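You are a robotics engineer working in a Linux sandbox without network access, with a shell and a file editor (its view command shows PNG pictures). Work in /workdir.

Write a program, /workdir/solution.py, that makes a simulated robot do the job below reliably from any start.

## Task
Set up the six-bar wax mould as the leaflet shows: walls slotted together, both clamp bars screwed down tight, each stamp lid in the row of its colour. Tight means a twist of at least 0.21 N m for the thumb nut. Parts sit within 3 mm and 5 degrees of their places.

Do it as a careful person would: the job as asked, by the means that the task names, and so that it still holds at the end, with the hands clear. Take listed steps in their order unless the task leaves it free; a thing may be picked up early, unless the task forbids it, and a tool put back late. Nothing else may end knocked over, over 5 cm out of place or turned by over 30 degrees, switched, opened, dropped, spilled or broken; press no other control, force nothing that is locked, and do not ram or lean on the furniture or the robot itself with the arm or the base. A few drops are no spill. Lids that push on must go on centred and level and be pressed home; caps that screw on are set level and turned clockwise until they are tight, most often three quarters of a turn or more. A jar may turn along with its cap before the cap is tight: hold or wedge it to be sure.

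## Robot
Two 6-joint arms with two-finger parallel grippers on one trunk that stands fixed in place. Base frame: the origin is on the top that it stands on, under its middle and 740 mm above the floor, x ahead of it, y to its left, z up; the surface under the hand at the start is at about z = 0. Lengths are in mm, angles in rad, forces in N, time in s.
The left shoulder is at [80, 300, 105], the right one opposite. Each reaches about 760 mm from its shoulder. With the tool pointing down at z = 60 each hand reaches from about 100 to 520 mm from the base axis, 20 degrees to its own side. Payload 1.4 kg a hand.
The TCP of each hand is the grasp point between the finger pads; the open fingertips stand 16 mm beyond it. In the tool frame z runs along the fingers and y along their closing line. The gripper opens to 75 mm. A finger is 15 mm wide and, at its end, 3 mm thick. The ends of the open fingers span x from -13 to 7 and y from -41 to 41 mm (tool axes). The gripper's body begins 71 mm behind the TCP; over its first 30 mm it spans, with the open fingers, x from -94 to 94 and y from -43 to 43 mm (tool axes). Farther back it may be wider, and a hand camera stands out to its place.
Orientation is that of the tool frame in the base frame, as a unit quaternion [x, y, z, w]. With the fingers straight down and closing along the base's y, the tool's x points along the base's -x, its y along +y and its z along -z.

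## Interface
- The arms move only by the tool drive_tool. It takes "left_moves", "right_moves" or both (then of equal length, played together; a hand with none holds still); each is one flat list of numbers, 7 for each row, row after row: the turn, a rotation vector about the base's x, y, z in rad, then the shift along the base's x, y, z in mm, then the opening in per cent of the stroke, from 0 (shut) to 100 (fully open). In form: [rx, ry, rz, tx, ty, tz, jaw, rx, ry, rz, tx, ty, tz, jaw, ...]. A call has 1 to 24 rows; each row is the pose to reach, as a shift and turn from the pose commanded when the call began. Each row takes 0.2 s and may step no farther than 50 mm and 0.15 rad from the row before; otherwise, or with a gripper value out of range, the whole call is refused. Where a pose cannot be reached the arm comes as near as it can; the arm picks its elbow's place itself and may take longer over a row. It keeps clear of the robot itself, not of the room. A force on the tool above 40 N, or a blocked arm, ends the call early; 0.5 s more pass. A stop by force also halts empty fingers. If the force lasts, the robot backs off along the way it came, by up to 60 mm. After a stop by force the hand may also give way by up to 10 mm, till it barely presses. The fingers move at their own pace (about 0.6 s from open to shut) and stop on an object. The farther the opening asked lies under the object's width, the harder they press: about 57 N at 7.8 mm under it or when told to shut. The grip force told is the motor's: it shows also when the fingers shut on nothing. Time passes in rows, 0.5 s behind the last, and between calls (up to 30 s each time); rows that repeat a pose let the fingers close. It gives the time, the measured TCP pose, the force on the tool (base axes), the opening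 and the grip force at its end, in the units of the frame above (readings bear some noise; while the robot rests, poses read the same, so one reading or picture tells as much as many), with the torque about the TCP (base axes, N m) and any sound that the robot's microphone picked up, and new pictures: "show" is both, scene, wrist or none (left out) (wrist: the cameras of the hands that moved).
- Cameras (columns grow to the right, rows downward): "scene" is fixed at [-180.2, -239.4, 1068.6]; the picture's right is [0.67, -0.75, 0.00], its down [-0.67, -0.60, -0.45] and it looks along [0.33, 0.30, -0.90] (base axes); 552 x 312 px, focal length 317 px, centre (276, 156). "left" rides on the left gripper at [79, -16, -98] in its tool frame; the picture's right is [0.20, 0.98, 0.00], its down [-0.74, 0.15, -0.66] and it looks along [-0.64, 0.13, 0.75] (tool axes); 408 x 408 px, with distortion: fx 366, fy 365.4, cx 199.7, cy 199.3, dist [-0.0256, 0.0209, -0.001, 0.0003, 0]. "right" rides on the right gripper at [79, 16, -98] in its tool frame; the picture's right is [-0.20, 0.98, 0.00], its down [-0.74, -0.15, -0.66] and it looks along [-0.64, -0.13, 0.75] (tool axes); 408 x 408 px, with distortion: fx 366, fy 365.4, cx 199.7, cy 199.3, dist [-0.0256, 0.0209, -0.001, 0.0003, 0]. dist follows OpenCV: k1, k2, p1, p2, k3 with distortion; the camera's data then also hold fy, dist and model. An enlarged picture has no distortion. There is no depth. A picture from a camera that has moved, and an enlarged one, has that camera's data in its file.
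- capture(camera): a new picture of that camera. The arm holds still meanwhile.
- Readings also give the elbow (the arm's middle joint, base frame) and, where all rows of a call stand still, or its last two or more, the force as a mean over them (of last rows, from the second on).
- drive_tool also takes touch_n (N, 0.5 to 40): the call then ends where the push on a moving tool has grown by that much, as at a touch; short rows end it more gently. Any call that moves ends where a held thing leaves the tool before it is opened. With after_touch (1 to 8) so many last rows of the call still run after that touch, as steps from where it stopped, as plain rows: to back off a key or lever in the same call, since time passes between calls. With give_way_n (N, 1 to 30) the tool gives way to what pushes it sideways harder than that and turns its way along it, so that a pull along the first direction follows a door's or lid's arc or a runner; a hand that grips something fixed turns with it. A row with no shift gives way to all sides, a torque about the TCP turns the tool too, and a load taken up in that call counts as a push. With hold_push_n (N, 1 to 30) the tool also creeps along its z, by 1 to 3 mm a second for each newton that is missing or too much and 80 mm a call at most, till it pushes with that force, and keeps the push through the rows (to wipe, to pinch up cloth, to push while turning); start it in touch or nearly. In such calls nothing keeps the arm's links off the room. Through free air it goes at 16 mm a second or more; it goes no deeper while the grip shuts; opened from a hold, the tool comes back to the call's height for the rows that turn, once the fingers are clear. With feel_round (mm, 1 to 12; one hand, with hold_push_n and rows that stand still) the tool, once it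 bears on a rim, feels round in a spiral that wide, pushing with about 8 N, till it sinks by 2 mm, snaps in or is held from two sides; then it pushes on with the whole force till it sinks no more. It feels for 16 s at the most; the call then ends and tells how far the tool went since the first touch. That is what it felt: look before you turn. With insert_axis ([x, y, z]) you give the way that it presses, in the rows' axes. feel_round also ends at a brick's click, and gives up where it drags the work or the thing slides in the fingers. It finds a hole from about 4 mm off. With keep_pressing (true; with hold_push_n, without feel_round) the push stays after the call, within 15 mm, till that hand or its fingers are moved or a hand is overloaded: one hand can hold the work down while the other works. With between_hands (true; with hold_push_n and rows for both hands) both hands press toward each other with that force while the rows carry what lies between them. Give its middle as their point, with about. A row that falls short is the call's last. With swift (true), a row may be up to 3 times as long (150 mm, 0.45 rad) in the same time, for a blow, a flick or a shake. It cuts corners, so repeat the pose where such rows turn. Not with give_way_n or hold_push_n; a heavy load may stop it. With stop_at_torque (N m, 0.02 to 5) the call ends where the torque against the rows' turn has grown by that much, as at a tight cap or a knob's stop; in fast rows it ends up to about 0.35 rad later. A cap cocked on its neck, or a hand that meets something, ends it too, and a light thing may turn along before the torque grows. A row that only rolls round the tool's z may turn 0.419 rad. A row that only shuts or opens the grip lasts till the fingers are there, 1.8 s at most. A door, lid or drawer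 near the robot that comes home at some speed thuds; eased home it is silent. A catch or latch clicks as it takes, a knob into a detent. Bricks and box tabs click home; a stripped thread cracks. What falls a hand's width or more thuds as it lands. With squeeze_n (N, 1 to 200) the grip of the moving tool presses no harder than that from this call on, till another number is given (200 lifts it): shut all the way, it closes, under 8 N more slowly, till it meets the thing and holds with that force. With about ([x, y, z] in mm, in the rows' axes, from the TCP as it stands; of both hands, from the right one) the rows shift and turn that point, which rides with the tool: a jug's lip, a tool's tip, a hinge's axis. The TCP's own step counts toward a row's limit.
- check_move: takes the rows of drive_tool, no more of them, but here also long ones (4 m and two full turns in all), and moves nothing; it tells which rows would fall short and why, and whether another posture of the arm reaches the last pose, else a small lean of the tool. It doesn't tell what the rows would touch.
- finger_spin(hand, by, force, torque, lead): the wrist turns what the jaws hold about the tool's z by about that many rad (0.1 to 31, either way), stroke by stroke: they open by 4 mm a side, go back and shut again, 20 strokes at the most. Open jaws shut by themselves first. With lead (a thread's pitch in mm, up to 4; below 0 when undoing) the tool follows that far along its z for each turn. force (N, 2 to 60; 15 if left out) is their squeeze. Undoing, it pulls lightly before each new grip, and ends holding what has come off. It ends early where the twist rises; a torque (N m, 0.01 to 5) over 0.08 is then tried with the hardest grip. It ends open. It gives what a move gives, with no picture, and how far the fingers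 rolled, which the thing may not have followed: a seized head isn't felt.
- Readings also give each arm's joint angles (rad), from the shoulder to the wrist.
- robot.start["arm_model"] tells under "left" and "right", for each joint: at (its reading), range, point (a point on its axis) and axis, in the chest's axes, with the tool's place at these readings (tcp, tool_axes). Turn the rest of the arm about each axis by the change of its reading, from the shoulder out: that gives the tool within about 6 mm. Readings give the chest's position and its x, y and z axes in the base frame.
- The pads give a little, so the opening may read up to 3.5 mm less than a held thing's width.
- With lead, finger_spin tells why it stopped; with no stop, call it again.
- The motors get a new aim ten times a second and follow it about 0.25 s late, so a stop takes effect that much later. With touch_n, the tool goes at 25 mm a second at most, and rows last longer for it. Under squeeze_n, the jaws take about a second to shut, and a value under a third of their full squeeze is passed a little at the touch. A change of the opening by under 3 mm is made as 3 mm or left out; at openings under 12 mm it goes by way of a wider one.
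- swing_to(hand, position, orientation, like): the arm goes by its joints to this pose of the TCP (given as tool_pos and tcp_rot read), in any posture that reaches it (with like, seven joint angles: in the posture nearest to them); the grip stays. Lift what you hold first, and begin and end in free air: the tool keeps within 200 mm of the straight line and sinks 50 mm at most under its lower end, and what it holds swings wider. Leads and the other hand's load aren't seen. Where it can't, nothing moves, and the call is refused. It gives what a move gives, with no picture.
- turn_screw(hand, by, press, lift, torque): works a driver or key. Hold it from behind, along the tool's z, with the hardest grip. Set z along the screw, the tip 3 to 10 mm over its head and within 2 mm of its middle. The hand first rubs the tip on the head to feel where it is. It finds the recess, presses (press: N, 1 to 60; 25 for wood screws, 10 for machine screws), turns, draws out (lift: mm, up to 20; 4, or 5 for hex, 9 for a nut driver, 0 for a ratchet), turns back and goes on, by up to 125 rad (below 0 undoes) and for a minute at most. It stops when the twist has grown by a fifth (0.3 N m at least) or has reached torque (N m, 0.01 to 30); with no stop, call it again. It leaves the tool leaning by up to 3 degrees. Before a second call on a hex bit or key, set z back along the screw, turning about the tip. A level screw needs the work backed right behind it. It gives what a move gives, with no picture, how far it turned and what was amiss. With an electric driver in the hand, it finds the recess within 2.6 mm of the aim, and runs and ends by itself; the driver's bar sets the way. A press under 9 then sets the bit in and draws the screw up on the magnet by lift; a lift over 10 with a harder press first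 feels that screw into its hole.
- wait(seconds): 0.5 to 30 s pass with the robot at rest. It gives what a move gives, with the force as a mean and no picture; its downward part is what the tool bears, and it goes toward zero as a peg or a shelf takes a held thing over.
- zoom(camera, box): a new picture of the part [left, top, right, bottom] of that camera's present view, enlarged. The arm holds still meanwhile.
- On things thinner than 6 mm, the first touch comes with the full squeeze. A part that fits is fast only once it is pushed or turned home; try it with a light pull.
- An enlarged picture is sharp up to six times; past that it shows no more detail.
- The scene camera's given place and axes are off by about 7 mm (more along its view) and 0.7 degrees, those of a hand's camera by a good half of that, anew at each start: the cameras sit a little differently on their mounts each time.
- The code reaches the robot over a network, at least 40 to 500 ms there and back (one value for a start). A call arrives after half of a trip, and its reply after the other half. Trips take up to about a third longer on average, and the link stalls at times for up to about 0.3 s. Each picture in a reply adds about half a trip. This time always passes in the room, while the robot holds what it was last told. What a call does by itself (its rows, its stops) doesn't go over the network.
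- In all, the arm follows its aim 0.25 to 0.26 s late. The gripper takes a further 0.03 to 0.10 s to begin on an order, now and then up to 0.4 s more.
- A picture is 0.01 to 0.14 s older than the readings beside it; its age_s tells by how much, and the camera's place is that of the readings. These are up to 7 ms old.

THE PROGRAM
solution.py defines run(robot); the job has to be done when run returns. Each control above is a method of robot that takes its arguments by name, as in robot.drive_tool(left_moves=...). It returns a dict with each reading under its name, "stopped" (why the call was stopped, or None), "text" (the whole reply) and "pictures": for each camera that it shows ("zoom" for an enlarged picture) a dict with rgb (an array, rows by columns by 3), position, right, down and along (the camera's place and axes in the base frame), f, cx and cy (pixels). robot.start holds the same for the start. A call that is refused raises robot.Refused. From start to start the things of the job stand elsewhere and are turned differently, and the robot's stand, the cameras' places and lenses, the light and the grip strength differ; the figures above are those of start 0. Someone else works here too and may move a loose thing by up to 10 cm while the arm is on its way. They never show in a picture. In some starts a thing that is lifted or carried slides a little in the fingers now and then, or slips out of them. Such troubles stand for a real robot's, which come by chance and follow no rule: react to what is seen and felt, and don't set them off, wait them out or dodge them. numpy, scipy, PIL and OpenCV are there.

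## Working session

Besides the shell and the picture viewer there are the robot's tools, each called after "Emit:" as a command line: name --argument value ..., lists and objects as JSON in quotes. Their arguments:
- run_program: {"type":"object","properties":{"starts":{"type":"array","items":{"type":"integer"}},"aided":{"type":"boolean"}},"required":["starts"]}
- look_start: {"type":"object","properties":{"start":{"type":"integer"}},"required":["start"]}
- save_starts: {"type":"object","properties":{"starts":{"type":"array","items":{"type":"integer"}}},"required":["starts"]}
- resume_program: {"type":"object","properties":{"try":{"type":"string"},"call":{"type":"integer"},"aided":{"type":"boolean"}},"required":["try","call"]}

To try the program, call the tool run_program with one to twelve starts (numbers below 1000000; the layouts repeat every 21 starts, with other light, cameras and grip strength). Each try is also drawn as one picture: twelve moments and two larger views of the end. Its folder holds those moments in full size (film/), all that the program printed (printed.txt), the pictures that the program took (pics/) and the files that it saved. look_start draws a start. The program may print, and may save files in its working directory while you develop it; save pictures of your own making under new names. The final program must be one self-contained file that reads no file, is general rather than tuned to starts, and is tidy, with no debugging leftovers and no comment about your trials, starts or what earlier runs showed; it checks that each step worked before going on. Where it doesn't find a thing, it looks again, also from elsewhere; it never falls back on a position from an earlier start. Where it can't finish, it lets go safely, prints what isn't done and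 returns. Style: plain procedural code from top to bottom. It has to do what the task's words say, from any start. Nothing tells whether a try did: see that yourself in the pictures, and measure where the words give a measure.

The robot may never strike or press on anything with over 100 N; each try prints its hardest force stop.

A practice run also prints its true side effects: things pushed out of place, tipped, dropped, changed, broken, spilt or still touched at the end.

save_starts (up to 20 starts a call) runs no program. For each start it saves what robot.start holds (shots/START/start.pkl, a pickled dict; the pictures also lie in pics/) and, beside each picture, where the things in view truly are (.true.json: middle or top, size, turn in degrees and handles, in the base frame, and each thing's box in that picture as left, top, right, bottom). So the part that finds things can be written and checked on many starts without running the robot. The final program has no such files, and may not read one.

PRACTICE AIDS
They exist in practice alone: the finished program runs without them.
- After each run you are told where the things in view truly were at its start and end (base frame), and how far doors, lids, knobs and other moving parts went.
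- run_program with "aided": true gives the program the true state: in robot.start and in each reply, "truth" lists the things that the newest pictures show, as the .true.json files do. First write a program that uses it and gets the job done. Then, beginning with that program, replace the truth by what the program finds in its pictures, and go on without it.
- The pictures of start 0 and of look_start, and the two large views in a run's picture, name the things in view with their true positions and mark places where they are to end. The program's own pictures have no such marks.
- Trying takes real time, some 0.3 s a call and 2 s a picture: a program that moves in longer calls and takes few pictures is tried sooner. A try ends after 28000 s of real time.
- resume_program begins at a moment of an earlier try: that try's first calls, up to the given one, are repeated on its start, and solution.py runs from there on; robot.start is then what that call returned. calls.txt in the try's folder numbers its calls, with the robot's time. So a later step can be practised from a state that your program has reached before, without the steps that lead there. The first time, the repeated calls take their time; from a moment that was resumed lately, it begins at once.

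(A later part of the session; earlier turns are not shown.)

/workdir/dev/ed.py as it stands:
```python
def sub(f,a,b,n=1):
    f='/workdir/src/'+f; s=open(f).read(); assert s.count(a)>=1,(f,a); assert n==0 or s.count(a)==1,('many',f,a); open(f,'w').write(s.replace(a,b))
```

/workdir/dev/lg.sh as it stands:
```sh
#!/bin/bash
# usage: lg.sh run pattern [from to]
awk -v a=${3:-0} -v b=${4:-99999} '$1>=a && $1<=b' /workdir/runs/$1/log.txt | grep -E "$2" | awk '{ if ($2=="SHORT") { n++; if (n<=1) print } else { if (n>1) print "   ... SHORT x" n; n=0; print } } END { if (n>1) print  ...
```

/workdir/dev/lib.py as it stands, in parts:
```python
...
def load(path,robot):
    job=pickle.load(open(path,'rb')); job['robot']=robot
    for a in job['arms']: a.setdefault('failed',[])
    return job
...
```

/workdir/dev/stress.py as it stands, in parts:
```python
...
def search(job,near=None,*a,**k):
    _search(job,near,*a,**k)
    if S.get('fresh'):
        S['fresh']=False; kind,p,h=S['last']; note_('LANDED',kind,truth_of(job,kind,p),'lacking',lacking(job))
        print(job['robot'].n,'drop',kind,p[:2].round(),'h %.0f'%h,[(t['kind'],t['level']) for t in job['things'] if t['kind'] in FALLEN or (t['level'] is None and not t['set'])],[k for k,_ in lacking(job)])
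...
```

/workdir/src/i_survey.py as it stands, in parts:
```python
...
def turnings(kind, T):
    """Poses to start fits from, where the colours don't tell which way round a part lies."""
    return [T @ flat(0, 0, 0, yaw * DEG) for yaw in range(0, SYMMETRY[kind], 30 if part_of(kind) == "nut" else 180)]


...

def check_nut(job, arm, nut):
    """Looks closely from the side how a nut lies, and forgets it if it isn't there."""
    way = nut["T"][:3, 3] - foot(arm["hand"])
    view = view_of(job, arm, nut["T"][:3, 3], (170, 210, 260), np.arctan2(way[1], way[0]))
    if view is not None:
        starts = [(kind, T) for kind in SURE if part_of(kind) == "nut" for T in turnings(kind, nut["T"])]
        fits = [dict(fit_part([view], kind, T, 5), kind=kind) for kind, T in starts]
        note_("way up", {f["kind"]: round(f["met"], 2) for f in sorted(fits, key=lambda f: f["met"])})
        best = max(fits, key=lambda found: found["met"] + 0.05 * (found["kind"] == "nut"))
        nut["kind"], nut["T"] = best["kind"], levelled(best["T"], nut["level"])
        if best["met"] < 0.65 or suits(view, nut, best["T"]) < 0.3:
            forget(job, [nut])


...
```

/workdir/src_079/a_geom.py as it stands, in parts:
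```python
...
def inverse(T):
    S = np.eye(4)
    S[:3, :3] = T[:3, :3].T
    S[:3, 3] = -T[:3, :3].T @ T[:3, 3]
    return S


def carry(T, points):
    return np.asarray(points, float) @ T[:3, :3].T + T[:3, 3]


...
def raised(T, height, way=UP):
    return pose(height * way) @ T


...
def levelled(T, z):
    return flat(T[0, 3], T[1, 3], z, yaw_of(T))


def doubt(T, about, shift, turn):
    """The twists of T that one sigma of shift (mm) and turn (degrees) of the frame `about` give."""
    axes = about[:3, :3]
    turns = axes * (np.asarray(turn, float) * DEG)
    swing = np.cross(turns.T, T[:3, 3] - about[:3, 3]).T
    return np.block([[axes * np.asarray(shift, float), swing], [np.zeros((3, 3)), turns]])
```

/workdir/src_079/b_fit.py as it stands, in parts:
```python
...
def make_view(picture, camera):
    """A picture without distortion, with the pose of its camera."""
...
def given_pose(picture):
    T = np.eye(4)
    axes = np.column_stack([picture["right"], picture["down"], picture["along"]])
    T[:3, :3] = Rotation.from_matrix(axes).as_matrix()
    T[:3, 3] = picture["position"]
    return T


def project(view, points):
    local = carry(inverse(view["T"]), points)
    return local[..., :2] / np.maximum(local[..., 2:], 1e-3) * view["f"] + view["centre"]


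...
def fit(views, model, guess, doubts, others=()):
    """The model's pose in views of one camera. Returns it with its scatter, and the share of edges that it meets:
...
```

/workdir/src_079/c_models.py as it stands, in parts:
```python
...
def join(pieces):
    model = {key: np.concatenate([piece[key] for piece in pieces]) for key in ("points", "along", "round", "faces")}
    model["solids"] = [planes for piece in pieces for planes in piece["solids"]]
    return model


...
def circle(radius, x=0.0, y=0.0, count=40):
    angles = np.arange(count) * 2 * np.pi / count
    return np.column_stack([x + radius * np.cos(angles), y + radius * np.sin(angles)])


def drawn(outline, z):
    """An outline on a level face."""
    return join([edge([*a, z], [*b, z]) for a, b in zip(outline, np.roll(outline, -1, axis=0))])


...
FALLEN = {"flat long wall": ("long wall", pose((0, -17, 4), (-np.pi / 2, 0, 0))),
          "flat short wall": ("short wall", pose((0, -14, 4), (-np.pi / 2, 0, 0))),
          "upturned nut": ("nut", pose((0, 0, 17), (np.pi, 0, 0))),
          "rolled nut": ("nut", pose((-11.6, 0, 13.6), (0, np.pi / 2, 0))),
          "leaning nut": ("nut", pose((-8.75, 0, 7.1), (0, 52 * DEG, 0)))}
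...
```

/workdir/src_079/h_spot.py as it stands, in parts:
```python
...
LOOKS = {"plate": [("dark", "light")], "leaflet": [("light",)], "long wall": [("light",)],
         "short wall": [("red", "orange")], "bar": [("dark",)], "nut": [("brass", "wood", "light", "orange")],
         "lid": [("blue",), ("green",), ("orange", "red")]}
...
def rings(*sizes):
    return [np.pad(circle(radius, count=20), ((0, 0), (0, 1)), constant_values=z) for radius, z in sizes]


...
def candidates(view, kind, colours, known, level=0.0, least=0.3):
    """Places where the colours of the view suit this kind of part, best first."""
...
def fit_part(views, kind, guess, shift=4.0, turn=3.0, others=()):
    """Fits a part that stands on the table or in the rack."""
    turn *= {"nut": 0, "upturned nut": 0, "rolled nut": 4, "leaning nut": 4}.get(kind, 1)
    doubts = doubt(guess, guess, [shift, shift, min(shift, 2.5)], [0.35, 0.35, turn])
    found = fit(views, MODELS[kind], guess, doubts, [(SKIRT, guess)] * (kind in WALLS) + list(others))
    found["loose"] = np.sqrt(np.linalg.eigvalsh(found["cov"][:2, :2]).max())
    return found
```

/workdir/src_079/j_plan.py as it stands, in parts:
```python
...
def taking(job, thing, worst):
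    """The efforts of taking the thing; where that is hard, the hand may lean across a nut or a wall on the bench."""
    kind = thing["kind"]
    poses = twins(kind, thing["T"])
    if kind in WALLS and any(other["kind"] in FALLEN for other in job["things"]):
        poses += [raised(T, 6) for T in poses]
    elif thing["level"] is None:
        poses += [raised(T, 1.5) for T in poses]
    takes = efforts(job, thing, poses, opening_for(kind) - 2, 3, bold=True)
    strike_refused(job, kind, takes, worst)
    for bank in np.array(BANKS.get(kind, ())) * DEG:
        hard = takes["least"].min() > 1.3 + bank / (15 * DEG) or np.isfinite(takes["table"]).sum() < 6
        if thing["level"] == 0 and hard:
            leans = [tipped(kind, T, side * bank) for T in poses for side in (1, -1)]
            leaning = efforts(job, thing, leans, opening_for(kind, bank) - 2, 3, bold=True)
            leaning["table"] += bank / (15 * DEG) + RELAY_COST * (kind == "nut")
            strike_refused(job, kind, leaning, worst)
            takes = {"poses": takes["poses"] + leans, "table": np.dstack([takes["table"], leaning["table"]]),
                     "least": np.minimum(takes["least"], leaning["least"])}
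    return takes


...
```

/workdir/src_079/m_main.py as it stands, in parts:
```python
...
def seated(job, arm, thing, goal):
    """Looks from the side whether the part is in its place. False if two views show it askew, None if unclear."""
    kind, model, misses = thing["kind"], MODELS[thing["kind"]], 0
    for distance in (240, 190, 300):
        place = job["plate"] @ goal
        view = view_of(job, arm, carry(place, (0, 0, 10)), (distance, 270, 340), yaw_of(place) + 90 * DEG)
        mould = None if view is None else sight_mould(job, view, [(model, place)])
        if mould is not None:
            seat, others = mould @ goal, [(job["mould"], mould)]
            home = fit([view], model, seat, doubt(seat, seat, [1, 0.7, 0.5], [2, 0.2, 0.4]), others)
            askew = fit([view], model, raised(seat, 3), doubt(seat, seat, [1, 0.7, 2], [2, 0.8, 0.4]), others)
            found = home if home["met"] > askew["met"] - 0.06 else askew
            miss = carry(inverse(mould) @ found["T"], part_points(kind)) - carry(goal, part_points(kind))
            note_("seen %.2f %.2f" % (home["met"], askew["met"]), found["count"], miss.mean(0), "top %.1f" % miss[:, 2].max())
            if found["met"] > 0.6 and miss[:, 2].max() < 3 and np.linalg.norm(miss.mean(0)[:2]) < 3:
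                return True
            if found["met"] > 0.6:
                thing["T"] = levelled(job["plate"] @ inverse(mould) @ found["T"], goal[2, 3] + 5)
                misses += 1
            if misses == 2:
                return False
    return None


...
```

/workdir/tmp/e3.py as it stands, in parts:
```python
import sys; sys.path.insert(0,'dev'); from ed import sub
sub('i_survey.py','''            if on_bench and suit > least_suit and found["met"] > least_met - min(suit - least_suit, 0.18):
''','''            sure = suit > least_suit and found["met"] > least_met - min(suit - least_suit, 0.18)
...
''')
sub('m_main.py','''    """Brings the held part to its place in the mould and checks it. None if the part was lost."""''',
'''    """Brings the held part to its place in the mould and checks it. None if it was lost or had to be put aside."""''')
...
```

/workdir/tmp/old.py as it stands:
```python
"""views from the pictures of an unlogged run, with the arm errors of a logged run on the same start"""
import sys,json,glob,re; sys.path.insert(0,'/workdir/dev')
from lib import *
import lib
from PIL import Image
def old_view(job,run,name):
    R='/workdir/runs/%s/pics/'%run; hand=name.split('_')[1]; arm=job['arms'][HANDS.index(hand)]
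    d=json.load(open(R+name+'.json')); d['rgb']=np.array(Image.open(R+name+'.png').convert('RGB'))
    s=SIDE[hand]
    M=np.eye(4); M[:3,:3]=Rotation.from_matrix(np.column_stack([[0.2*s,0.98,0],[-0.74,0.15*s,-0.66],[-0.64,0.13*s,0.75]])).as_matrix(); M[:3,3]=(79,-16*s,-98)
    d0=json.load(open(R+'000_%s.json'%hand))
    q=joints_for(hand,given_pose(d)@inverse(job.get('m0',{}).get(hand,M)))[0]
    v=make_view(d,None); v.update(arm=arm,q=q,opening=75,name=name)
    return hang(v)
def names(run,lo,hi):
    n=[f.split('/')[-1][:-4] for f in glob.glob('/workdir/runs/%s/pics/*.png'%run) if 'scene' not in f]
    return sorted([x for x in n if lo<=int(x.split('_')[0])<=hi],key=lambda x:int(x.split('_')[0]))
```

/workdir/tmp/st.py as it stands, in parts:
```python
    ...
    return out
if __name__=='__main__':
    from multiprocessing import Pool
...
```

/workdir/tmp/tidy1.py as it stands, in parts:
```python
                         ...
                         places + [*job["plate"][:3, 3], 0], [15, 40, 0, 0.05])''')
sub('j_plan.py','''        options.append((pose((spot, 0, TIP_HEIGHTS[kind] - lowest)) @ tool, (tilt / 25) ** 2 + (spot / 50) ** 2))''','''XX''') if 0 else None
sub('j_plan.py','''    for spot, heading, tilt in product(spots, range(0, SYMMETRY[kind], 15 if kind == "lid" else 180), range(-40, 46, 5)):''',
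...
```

View /workdir/tmp/a.png

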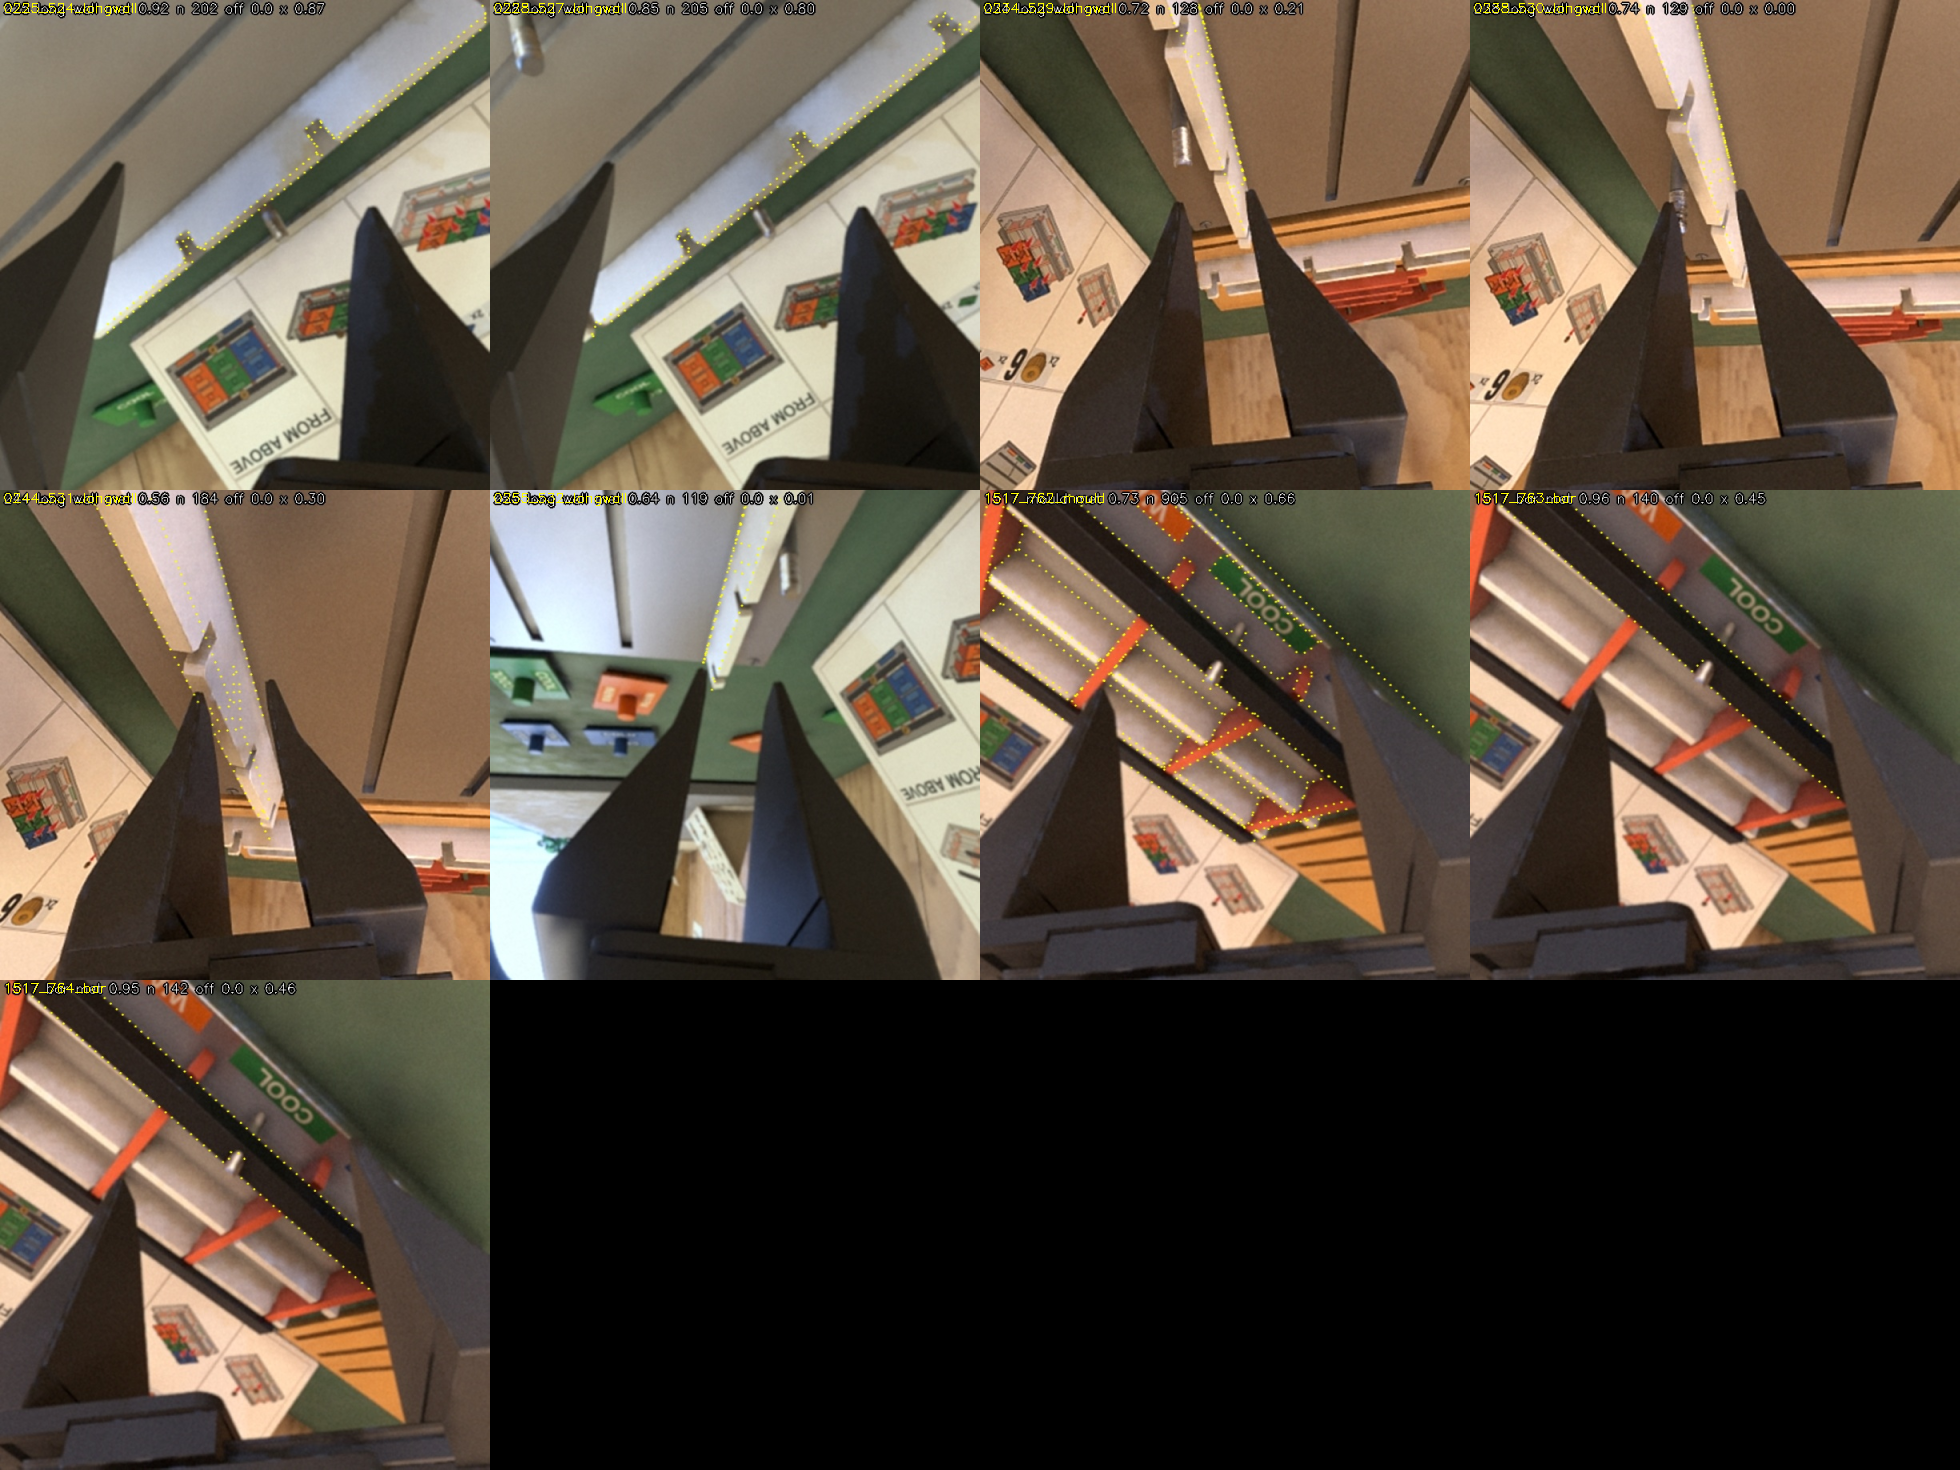

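```bash
cd /workdir && python3 - <<'E'
import glob,re,numpy as np
rows=[]; T=[]
for f in sorted(glob.glob('runs/0[4-8][0-9]_start*/log.txt')):
    if int(f[5:8])<44: continue
    kind=None
    for l in open(f):
        m=re.search(r'MOVE ([a-z ]+) \[.*?\] -> \[(.*?)\]',l)
        if m: kind=m.group(1); gx=float(m.group(2).split()[0]); sw=[]; seen=None; rim=None
        if kind=='bar':
            if ' rim ' in l: rim=float(l.split()[-1]); sw=[]
            m=re.search(r'swayed \[(.*?)\] (\S+)',l)
            if m: sw.append((float(m.group(1).split()[2]),float(m.group(2))))
            m=re.search(r'seen (\S+) (\S+) \d+ \[(.*?)\] top (\S+)',l)
            if m: seen=[float(m.group(1)),float(m.group(2))]+[float(x) for x in m.group(3).split()]+[float(m.group(4))]
            m=re.search(r'OUTCOME (\w+) \[\(\[.*?, .*?, (.*?)\], .*?, (\d+)',l)
            if m and len(sw)==2 and seen: rows.append((f[5:-8],gx,float(m.group(2)),int(m.group(3)),sw[0][1],sw[1][0],sw[1][1],*seen))
        m=re.search(r'sweep \d+ turned (\d+)',l)
        if m: T.append((int(m.group(1)),f[5:-8]))
A=np.array([r[1:] for r in rows]); print(len(A))
np.set_printoptions(precision=2,suppress=True,linewidth=170)
for g in (78,-78):
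    B=A[(A[:,0]==g)&(A[:,1]<45.5)]
    print(g,len(B),'cols sway1 z2 sunk2 home askew mx my mz top'); 
    for q in (0,0.05,0.5,0.95,1): print(q,np.quantile(B[:,3:],q,axis=0))
print([r for r in rows if r[2]>=45.5])
print('first sway left it high:',(A[:,3]>4).sum())
t=sorted(T); print(len(t),t[:25],np.quantile([x for x,_ in t],[.1,.5,.9]))
E
grep -E "sweep|OUTCOME" runs/081_start431/log.txt | tail -12 | cut -c1-170 | head -6
```

```text
116
78 58 cols sway1 z2 sunk2 home askew mx my mz top
0 [-2.1  -1.88 -1.6   0.63  0.52 -0.37 -1.07 -0.22 -0.1 ]
0.05 [-0.42 -1.49 -1.33  0.84  0.75  0.05 -0.5  -0.17  0.1 ]
0.5 [1.7  0.97 1.5  0.95 0.96 0.32 0.23 0.04 0.35]
0.95 [4.53 3.38 4.51 1.   1.   2.29 0.78 0.7  1.81]
1 [8.6  7.57 9.1  1.   1.   2.86 1.27 0.84 2.2 ]
-78 57 cols sway1 z2 sunk2 home askew mx my mz top
0 [-0.2  -0.69 -0.5   0.95  0.96 -0.43 -1.12 -1.    0.  ]
0.05 [ 0.38  0.01  0.28  0.96  0.97 -0.27 -0.95 -0.7  -0.  ]
0.5 [ 2.8   2.11  2.7   0.98  0.98  0.07 -0.23 -0.45  0.3 ]
0.95 [ 8.9   7.4   8.3   1.    1.    0.75  0.61 -0.17  0.6 ]
1 [11.4   8.05  8.7   1.    1.    0.83  0.79 -0.01  0.9 ]
[('081_start431', -78.0, 47.0, 2, 7.4, 2.38, 2.6, 0.96, 0.95, 1.67, -0.76, 0.53, 2.0)]
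first sway left it high: 27
167 [(90, '081_start426'), (115, '046_start93'), (120, '081_start423'), (120, '081_start428'), (240, '044_start76'), (1838, '081_start431'), (2110, '050_start111'), (2110, '056_start121'), (2198, '056_start127'), (2198, '068_start354'), (2198, '081_start421'), (2206, '044_start83'), (2206, '050_start105'), (2206, '050_start116'), (2206, '056_start118'), (2206, '056_start119'), (2206, '056_start119'), (2206, '068_start307'), (2206, '068_start308'), (2206, '068_start316'), (2206, '069_start337'), (2208, '056_start125'), (2214, '046_start95'), (2214, '050_start107'), (2214, '050_start109')] [2206.  2252.  2329.2]
1517   OUTCOME True [([323.0, -1.0, 47.0], -91.0, 2)]
1542   OUTCOME None []
1736   sweep 95 turned 2342 twists 0.2 [0.1  0.08 0.06 0.06 0.06 0.12 0.12 0.14 0.12 0.29 0.35 0.47 0.51 0.66]
1739   OUTCOME True [([479.0, 0.0, 58.0], -138.0, 0)]
2215   sweep 120 turned 1838 twists 0.7 [-0.05  0.07  0.02  0.04  0.02  0.02  0.19 -0.05 -0.05  0.66  0.14 -0.05  0.65  0.51]
2218   OUTCOME True [([323.0, 0.0, 62.0], -12.0, 0)]
```

```bash
cd /workdir && python3 - <<'E'
import glob,re
for f in sorted(glob.glob('runs/081_*/log.txt')):
    L=open(f).read().split('\n'); out=[]
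    for i,l in enumerate(L):
        if 'way up' in l:
            d=dict((k[:4].strip(),float(v)) for k,v in re.findall(r"'([a-z ]+)': np.float64\((.*?)\)",l))
            nxt=next((x for x in L[i:i+6] if 'LANDED' in x),'')
            out.append('%s n%.2f u%.2f r%.2f l%.2f %s'%(l.split()[0],d['nut'],d['uptu'],d['roll'],d['lean'],re.findall(r'(\d+)\)\]',nxt)))
    print(f[5:17],' | '.join(out[:7]))
E
W=150 dev/lg.sh 081_start428 "MOVE|OUTCOME|found|sweep|rim" 740 3200 | head -40
```

```text
081_start420 
081_start421 1395 n0.83 u0.60 r0.64 l0.68 []
081_start422 
081_start423 786 n0.90 u0.86 r0.63 l0.73 ['180'] | 1558 n0.38 u0.29 r0.44 l0.46 [] | 1677 n0.54 u0.37 r0.75 l0.73 [] | 2213 n0.85 u0.64 r0.76 l0.66 []
081_start424 
081_start425 543 n0.90 u0.73 r0.74 l0.71 []
081_start426 747 n0.89 u0.88 r0.65 l0.72 ['180'] | 1369 n0.91 u0.79 r0.82 l0.81 [] | 1571 n0.91 u0.74 r0.80 l0.73 [] | 1772 n0.92 u0.81 r0.74 l0.74 [] | 1968 n0.87 u0.79 r0.74 l0.76 [] | 2156 n0.90 u0.74 r0.72 l0.68 [] | 2357 n0.89 u0.76 r0.70 l0.72 []
081_start427 
081_start428 753 n0.64 u0.81 r0.60 l0.66 ['180'] | 1065 n0.76 u0.75 r0.56 l0.61 [] | 2489 n0.25 u0.28 r0.40 l0.35 [] | 2501 n0.29 u0.35 r0.41 l0.38 [] | 2939 n0.20 u0.28 r0.32 l0.46 [] | 2945 n0.25 u0.29 r0.48 l0.47 [] | 3062 n0.58 u0.50 r0.67 l0.65 []
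081_start429 1216 n0.81 u0.62 r0.68 l0.74 ['0'] | 1631 n0.87 u0.61 r0.70 l0.79 [] | 2896 n0.85 u0.60 r0.74 l0.74 []
081_start430 774 n0.89 u0.74 r0.73 l0.78 ['0'] | 986 n0.96 u0.77 r0.72 l0.78 []
081_start431 1550 n0.84 u0.71 r0.71 l0.72 ['0']
745   OUTCOME None []
753   found upturned nut [ 132.08 -188.57    0.  ] 88.3
753   MOVE nut [ 469. -133.] -> [78.  0.]  cost 3.1 left spot -6 tilt 35 bank 0 head 305 t 602
777   rim 0.2
890   sweep 120 turned 2230 twists 0.4 [ 0.05  0.11  0.11  0.09 -0.01 -0.   -0.   -0.05  0.2   0.32  0.37  0.53  0.67  0.72]
893   OUTCOME True []
1008   MOVE upturned nut [ 132. -189.] -> [-78.   0.]  cost 6.1 left spot 4 tilt -35 bank 0 head 28 t 854
1026   OUTCOME False []
1065   found nut [ 133.24 -185.29    0.  ] -67.7
1294   MOVE nut [ 133. -185.] -> [-78.   0.]  cost 4.3 left spot -6 tilt 35 bank 0 head 217 t 995
1321   rim -2.5
1338   sweep 120 turned 120 twists 0.1 [0.08]
1341   OUTCOME None [([323.0, 199.0, 59.0], -108.0, 180)]
1376   found askew []
1581   found askew []
2069   found askew [('nut', array([324., 201.,  45.]), np.float64(1.0))]
2069   MOVE nut [324. 201.] -> [-78.   0.]  cost 0.4 left spot -2 tilt -0 bank -0 head 81 t 2056
2093   rim -2.5
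2286   sweep 120 turned 3600 twists 0.1 [-0.01 -0.   -0.01  0.04  0.    0.01 -0.04 -0.01 -0.04 -0.03  0.02 -0.01 -0.02 -0.  ]
2290   OUTCOME None [([323.0, 200.0, 59.0], -114.0, 180)]
2325   found askew []
2489   found rolled nut [544.3  403.84  11.  ] -104.5
2501   found rolled nut [531.1  406.05  11.  ] -103.6
2563   found askew []
2939   found leaning nut [214.09 637.44  11.  ] 86.1
2945   found rolled nut [212.13 629.69  11.  ] -34.2
3027   found askew [('upturned nut', array([323., 204.,  51.]), np.float64(1.0))]
3027   MOVE upturned nut [323. 204.] -> [-78.   0.]  cost 2.8 left spot 4 tilt -35 bank 0 head 88 t 3267
3054   OUTCOME None [([146.0, 8.0, 13.0], -31.0, 90)]
3062   found rolled nut [144.08   5.83   0.  ] -122.3
3123   MOVE rolled nut [144.   6.] -> [-78.   0.]  cost 5.4 right spot 7 tilt 40 bank 0 head 58 t 3317
3149   OUTCOME None [([355.0, -355.0, 9.0], 82.0, 0)]
3156   found nut [ 355.26 -353.52    0.  ] -91.0
3156   MOVE nut [ 355. -354.] -> [-78.   0.]  cost 4.5 right spot -7 tilt 45 bank 0 head 44 t 3346
3184   rim -0.6
```

```bash
cd /workdir && python3 - <<'E'
import glob,cv2,numpy as np,json
cases=[('081_start423',786),('081_start426',747),('081_start428',753),('081_start428',1065),('081_start426',1369),('081_start430',774),('081_start431',1550),('081_start429',1216),('081_start421',1395),('081_start425',543)]
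ims=[]
for r,n in cases:
    calls=[l.split() for l in open('runs/%s/calls.txt'%r)]
    caps=[int(c[0]) for c in calls if c[3]=='capture']
    N=sorted([f for f in glob.glob('runs/%s/pics/*.png'%r) if not f.split('/')[-1].startswith('000_')],key=lambda f:int(f.split('/')[-1].split('_')[0]))
    f=N[caps.index(n)]; im=cv2.imread(f); print(f,end=' ')
    c=im[90:200,145:255]; c=cv2.resize(c,None,fx=2.4,fy=2.4,interpolation=cv2.INTER_CUBIC)
    cv2.putText(c,'%s %d'%(r[-3:],n),(2,14),0,0.5,(0,255,255),1); ims.append(c)
cv2.imwrite('tmp/a.png',np.vstack([np.hstack(ims[:5]),np.hstack(ims[5:])]))
E
```

```text
runs/081_start423/pics/843_left.png runs/081_start426/pics/805_right.png runs/081_start428/pics/815_left.png runs/081_start428/pics/1133_right.png runs/081_start426/pics/1436_right.png runs/081_start430/pics/836_left.png runs/081_start431/pics/1613_right.png runs/081_start429/pics/1278_left.png runs/081_start421/pics/1461_left.png runs/081_start425/pics/597_right.png 
```

View /workdir/tmp/a.png

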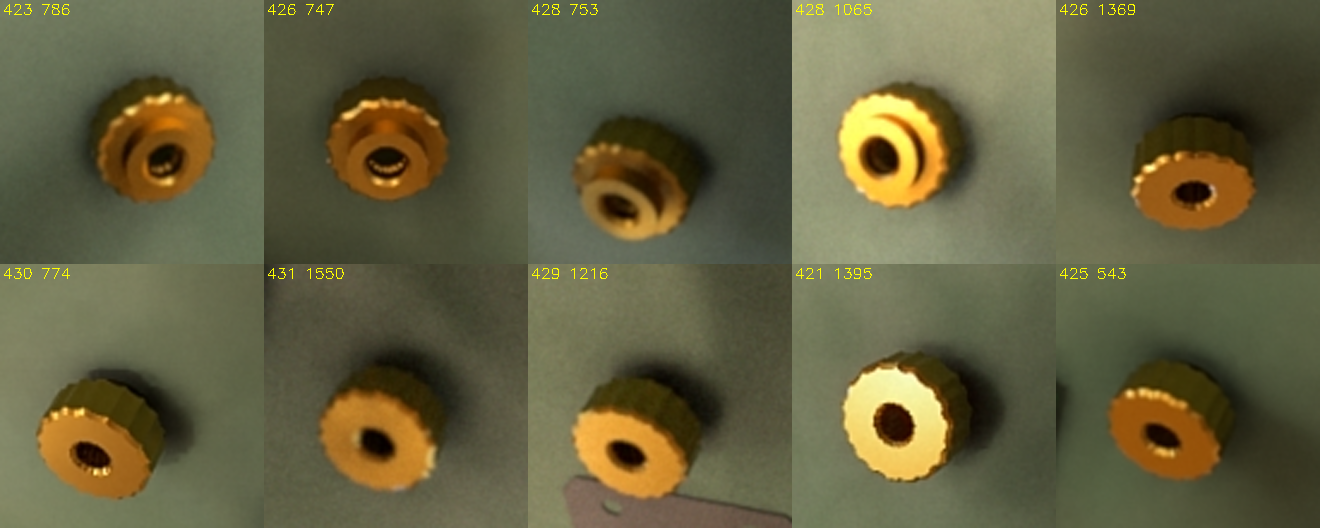

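```bash
cd /workdir && cat > tmp/g1.py <<'E'
from old import *
from multiprocessing import Pool
cases=[]
for f in sorted(glob.glob('/workdir/runs/0[4-8]*/log.txt')):
    r=f.split('/')[-2]
    ns=[int(l.split()[0]) for l in open(f) if 'way up' in l]
    if not ns: continue
    calls=[l.split() for l in open('/workdir/runs/%s/calls.txt'%r)]
    caps=[int(c[0]) for c in calls if c[3]=='capture']
    N=sorted([g for g in glob.glob('/workdir/runs/%s/pics/*.png'%r) if not g.split('/')[-1].startswith('000_')],key=lambda f:int(f.split('/')[-1].split('_')[0]))
    if len(N)!=len(caps): caps=caps[-len(N):]
    for n in ns:
        if n in caps: cases.append((r,n,N[caps.index(n)]))
RING=drawn(circle(9),17)
def one(c):
    r,n,f=c
    d=json.load(open(f[:-4]+'.json')); d['rgb']=np.array(Image.open(f).convert('RGB'))
    v=make_view(d,given_pose(d)); v['blind']=[]
    cs=[g for g,_ in candidates(v,'nut',LOOKS['nut'][0],[],0,0.3) if np.linalg.norm(project(v,g[:3,3])-(200,145))<60]
    if not cs: return None
    out={k:max((fit_part([v],k,T,5) for T in turnings(k,cs[0])),key=lambda f:f['met']) for k in ('nut','upturned nut','rolled nut','leaning nut')}
    T=out['upturned nut']['T']; ring=fit([v],RING,T,doubt(T,T,[0.4]*3,[0]*3))
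    # roughness of the top face under the upright fit
    T=out['nut']['T']; P=np.array([carry(T,np.pad(circle(q,count=36),((0,0),(0,1)),constant_values=17)) for q in np.arange(6.5,11.1,0.5)])
    px=project(v,P).astype(np.float32); g=np.log(cv2.remap(cv2.GaussianBlur(v['rgb'],(0,0),0.7),px,None,cv2.INTER_LINEAR).astype(float).sum(2)+30)
    rough=np.quantile(np.ptp(g,axis=0),0.5)
    p=project(v,carry(T,(0,0,10))).astype(int); im=cv2.resize(cv2.getRectSubPix(v['rgb'],(70,70),tuple(map(float,p))),None,fx=1.5,fy=1.5)
    return (r,n,[out[k]['met'] for k in out],ring['met'],rough,im)
if __name__=='__main__':
    res=[x for x in Pool(6).map(one,cases) if x and max(x[2])>0.65]
    res.sort(key=lambda x:x[4]); pickle.dump(res,open('g1.pkl','wb')); ims=[]
    for r,n,m,ring,rough,im in res:
        im=np.ascontiguousarray(np.pad(im,((26,0),(0,0),(0,0)))[...,::-1]); cv2.putText(im,'%.2f r%.2f'%(rough,ring),(1,10),0,0.38,(0,255,255),1); cv2.putText(im,'%d %d %d %d'%tuple(100*np.array(m)),(1,23),0,0.38,(255,255,255),1); ims.append(im)
    ims=ims[::2][:max(0,(len(ims)-40)//2)]+ims[-40:] if len(ims)>60 else ims
    while len(ims)%12: ims.append(ims[0]*0)
    cv2.imwrite('a.png',np.vstack([np.hstack(ims[i:i+12]) for i in range(0,len(ims),12)])); print(len(cases),len(res))
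E
cd tmp && time python3 g1.py
```

```text
62 52
real	0m22.674s
user	0m43.167s
sys	0m0.766s
```

View /workdir/tmp/a.png

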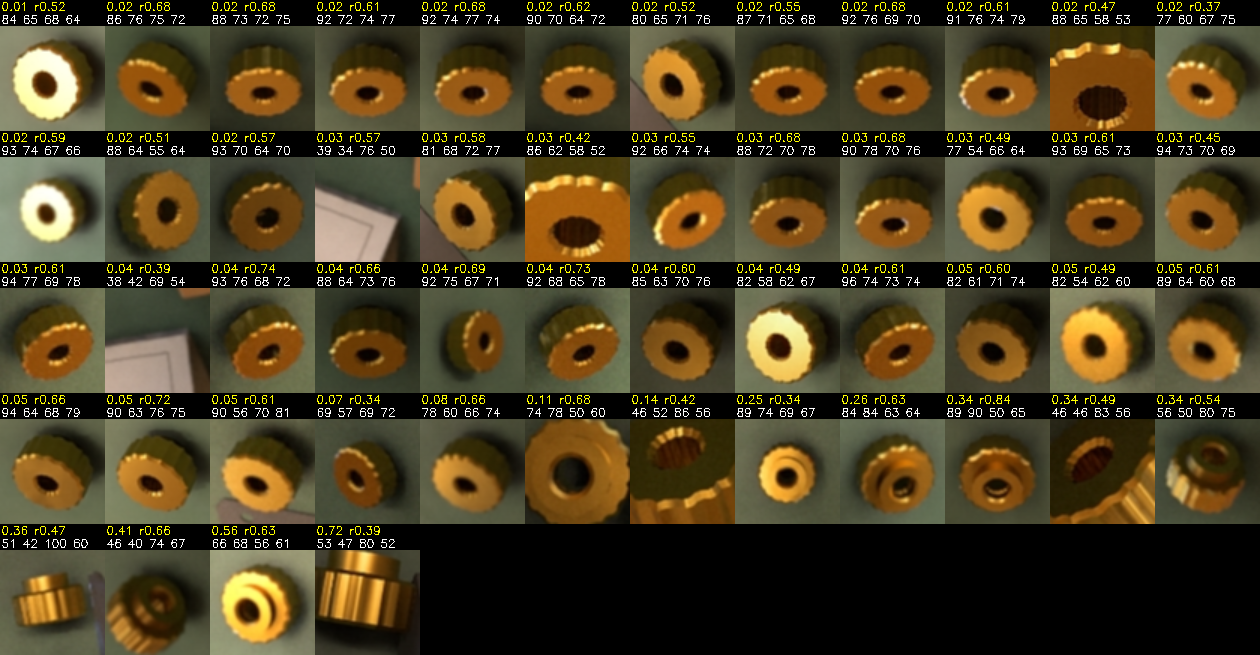

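```bash
cd /workdir && python3 - <<'E'
import sys
sys.path.insert(0,'dev')
from ed import sub
sub('i_survey.py','''def check_nut(job, arm, nut):''','''def plain_top(view, T):
    """Whether the top of a nut at T is even in tone from the hole to the rim, as it is on the side without a collar."""
    pixels = project(view, carry(T, rings(*((radius, 17) for radius in np.arange(6.5, 11.1, 0.5)))))
    tones = cv2.remap(cv2.GaussianBlur(view["rgb"], (0, 0), 0.7), pixels.astype(np.float32), None, cv2.INTER_LINEAR)
    return np.median(np.ptp(np.log(tones.sum(2) + 30.0), axis=0)) < 0.12


def check_nut(job, arm, nut):''')
sub('i_survey.py','''        best = max(fits, key=lambda found: found["met"] + 0.05 * (found["kind"] == "nut"))
''','''        fits = [found for found in fits if found["kind"] != "nut" or plain_top(view, found["T"])]
        best = max(fits, key=lambda found: found["met"] + 0.05 * (found["kind"] == "nut"))
''')
sub('m_main.py','''    """Looks from the side whether the part is in its place. False if two views show it askew, None if unclear."""
''','''    """Looks from the side whether the part is in its place. False if two views show it askew, None if unclear.

    A bar shows only its outline, so one that lies high may seem to lie inward instead.
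    """
''')
sub('m_main.py','''            if found["met"] > 0.6 and miss[:, 2].max() < 3 and np.linalg.norm(miss.mean(0)[:2]) < 3:
                return True
            if found["met"] > 0.6:
                thing["T"] = levelled(job["plate"] @ inverse(mould) @ found["T"], goal[2, 3] + 5)
''','''            inward = max(-np.sign(goal[0, 3]) * miss[:, 0].mean(), 0) * (kind == "bar")
            if found["met"] > 0.6 and miss[:, 2].max() + inward < 3 and np.linalg.norm(miss.mean(0)[:2]) < 3:
                return True
            if found["met"] > 0.6:
                thing["T"] = job["plate"] @ inverse(mould) @ raised(found["T"], inward)
''')
sub('j_plan.py','''        poses += [raised(T, 1.5) for T in poses]
''','''        poses += [raised(T, 1.5 if kind in FALLEN else 3.5) for T in poses]
''')
E
W=140 dev/lg.sh 081_start429 "MOVE|OUTCOME|found|gripped|BARRED|NOPATH|SHORT" 900 3500 | head -24; echo; W=140 dev/lg.sh 081_start420 "MOVE|OUTCOME|found|gripped|BARRED|NOPATH|sighting flat" 478 1300 | head -24; echo;  W=200 dev/lg.sh 081_start430 "MOVE|OUTCOME|found|gripped|FORCE|STOP|SHORT" 226 290;  grep -E "^(27[3-8]) " runs/081_start430/trace.txt | cut -c1-200
```

```text
1186   MOVE nut [  56. -177.] -> [-78.   0.] relay [ 220. -540.] cost 10.1 right spot 2 tilt -20 bank 0 head 87 t 769
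1200   gripped 26.7
1205   OUTCOME None []
1216   found nut [  56.31 -176.32    0.  ] 123.7
1618   MOVE nut [  56. -176.] -> [-78.   0.] relay [ 160. -540.] cost 11.8 right spot 4 tilt -35 bank 0 head 64 t 902
1623   BARRED
1623   OUTCOME False []
1631   found nut [  58.43 -176.09    0.  ] -3.4
2068   MOVE nut [  58. -176.] -> [-78.   0.] relay [ 220. -540.] cost 14.9 right spot 2 tilt -20 bank 5 head 73 t 1027
2075   SHORT None [('right ', "row 4 (row 4: the arm would meet the robot's body; short by 9.0 mm and 0.0 rad)")] [ 1.4  -0.    2.28  1.2   
   ... SHORT x7
2086   OUTCOME False []
2884   MOVE nut [  58. -174.] -> [-78.   0.] relay [ 220. -540.] cost 13.5 right spot 2 tilt -20 bank -0 head 57 t 1192
2889   BARRED
2889   OUTCOME False []
2896   found nut [  58.12 -176.25    0.  ] -14.3
3341   MOVE nut [  58. -176.] -> [-78.   0.] relay [ 220. -540.] cost 15.0 right spot 2 tilt -20 bank 10 head 109 t 1306
3347   BARRED
3347   OUTCOME False []

478   OUTCOME False []
478   MOVE short wall [425. 731.] -> [ 0. 45.]  cost 3.2 left spot 19 tilt 10 bank -15 head 145 t 344
481   OUTCOME None []
485   sighting flat short wall [420. 726.   8.] yaw -38 met 0.63 suit 1.00 loose 0.3
485   sighting flat short wall [420. 726.   8.] yaw 143 met 0.96 suit 1.00 loose 0.2
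485   found flat short wall [419.73 725.94   0.  ] 142.5
492   MOVE flat short wall [188. 485.] -> [ 0. 45.]  cost 1.4 left spot 18 tilt -0 bank 0 head 87 t 351
506   gripped 26.9
525   gripped 7.6
536   OUTCOME None []
540   sighting flat short wall [159. -66.   9.] yaw -29 met 0.36 suit 0.50 loose 0.4
540   sighting flat short wall [157. -71.  12.] yaw 151 met 0.37 suit 0.39 loose 0.3
540   found short wall [161.49 -62.45   0.  ] -29.4
549   MOVE short wall [161. -62.] -> [ 0. 45.]  cost 0.7 left spot 20 tilt 5 bank 0 head 331 t 409
564   gripped 7.3
582   OUTCOME True [([400.0, 246.0, 30.0], 0.0, 0)]
680   sighting flat short wall [423. 723.   5.] yaw -38 met 0.45 suit 0.74 loose 0.6
680   sighting flat short wall [423. 723.   5.] yaw 142 met 0.78 suit 0.74 loose 0.6
680   found flat short wall [422.68 722.81   0.  ] 141.9
1040   sighting flat short wall [421. 721.   6.] yaw -38 met 0.60 suit 1.00 loose 1.5
1040   sighting flat short wall [421. 722.   6.] yaw 142 met 0.85 suit 1.00 loose 1.4
1040   found flat short wall [420.89 721.8    0.  ] 142.3

226   OUTCOME None []
230   found flat long wall [380.63 490.65  11.  ] -3.2
230   MOVE flat long wall [381. 491.] -> [-63.   0.]  cost 2.8 left spot 67 tilt 10 bank 0 head 357 t 141
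244   gripped 33.0
263   gripped 7.2
273   FORCE right [-4.6, -0.2, 25.4] [0.087, 0.077, 0.0, 2.058, 0.848, 1.471, -0.449]
274   FORCE right [-8.1, -1.2, 26.6] [0.089, 0.094, 0.0, 2.047, 0.857, 1.471, -0.449]
275   FORCE right [-5.3, -0.8, 32.7] [0.089, 0.091, 0.0, 2.059, 0.848, 1.475, -0.445]
276   FORCE right [-11.2, -0.1, 36.0] [0.089, 0.094, 0.0, 2.053, 0.846, 1.475, -0.445]
277 STOPPED stopped in row 3 (right hand): the force on the tool passed its limit at 40 N (the readings are from after the stop); the commanded pose is now the measured one
277   SHORT stopped in row 3 (right hand): the force on the tool passed its limit at 40 N (the readings are from after the stop); the commanded pose is now the measured one [] [0.08 0.14 2.11 0.77 0.1
280   OUTCOME None []
285   found long wall [ 355.88 -268.72    0.  ] 29.5
285   MOVE long wall [ 356. -269.] -> [-63.   0.]  cost 2.8 right spot -31 tilt 30 bank 0 head 30 t 266
273 rows 2 last [0.003, 0.01, 0.001, 1.223, 0.845, -11.295, 0.0] F [-4.6, -0.2, 25.4] M [0.0, 0.13, -0.04] q [0.087, 0.077, 0.0, 2.058, 0.848, 1.471, -0.449] jaw 7.0
274 rows 2 last [0.001, -0.003, 0.008, 8.468, 0.763, -5.449, 0.0] F [-8.1, -1.2, 26.6] M [0.1, -0.11, -0.02] q [0.089, 0.094, 0.0, 2.047, 0.857, 1.471, -0.449] jaw 7.0
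275 rows 2 last [-0.004, -0.014, -0.009, -0.737, -0.812, -7.181, 0.0] F [-5.3, -0.8, 32.7] M [0.05, 0.04, 0.03] q [0.089, 0.091, 0.0, 2.059, 0.848, 1.475, -0.445] jaw 7.0
276 rows 2 last [0.003, 0.001, 0.0, 4.754, 0.911, -6.179, 0.0] F [-11.2, -0.1, 36.0] M [0.1, -0.04, 0.08] q [0.089, 0.094, 0.0, 2.053, 0.846, 1.475, -0.445] jaw 7.0
277 rows 11 last [0.005, 0.037, 0.001, -8.621, -0.638, -21.84, 0.0] F [-0.6, 0.3, 2.4] M [-0.15, 0.3, -0.02] q [0.089, 0.087, 0.0, 2.046, 0.878, 1.475, -0.443] jaw 7.0
278 rows 2 last [0.0, 0.0, 0.0, 0.0, 0.0, 0.0, 0.0] F [0.0, 0.0, 3.9] M [-0.03, 0.12, 0.05] q [0.089, 0.087, 0.0, 2.046, 0.876, 1.475, -0.443] jaw 7.0
```

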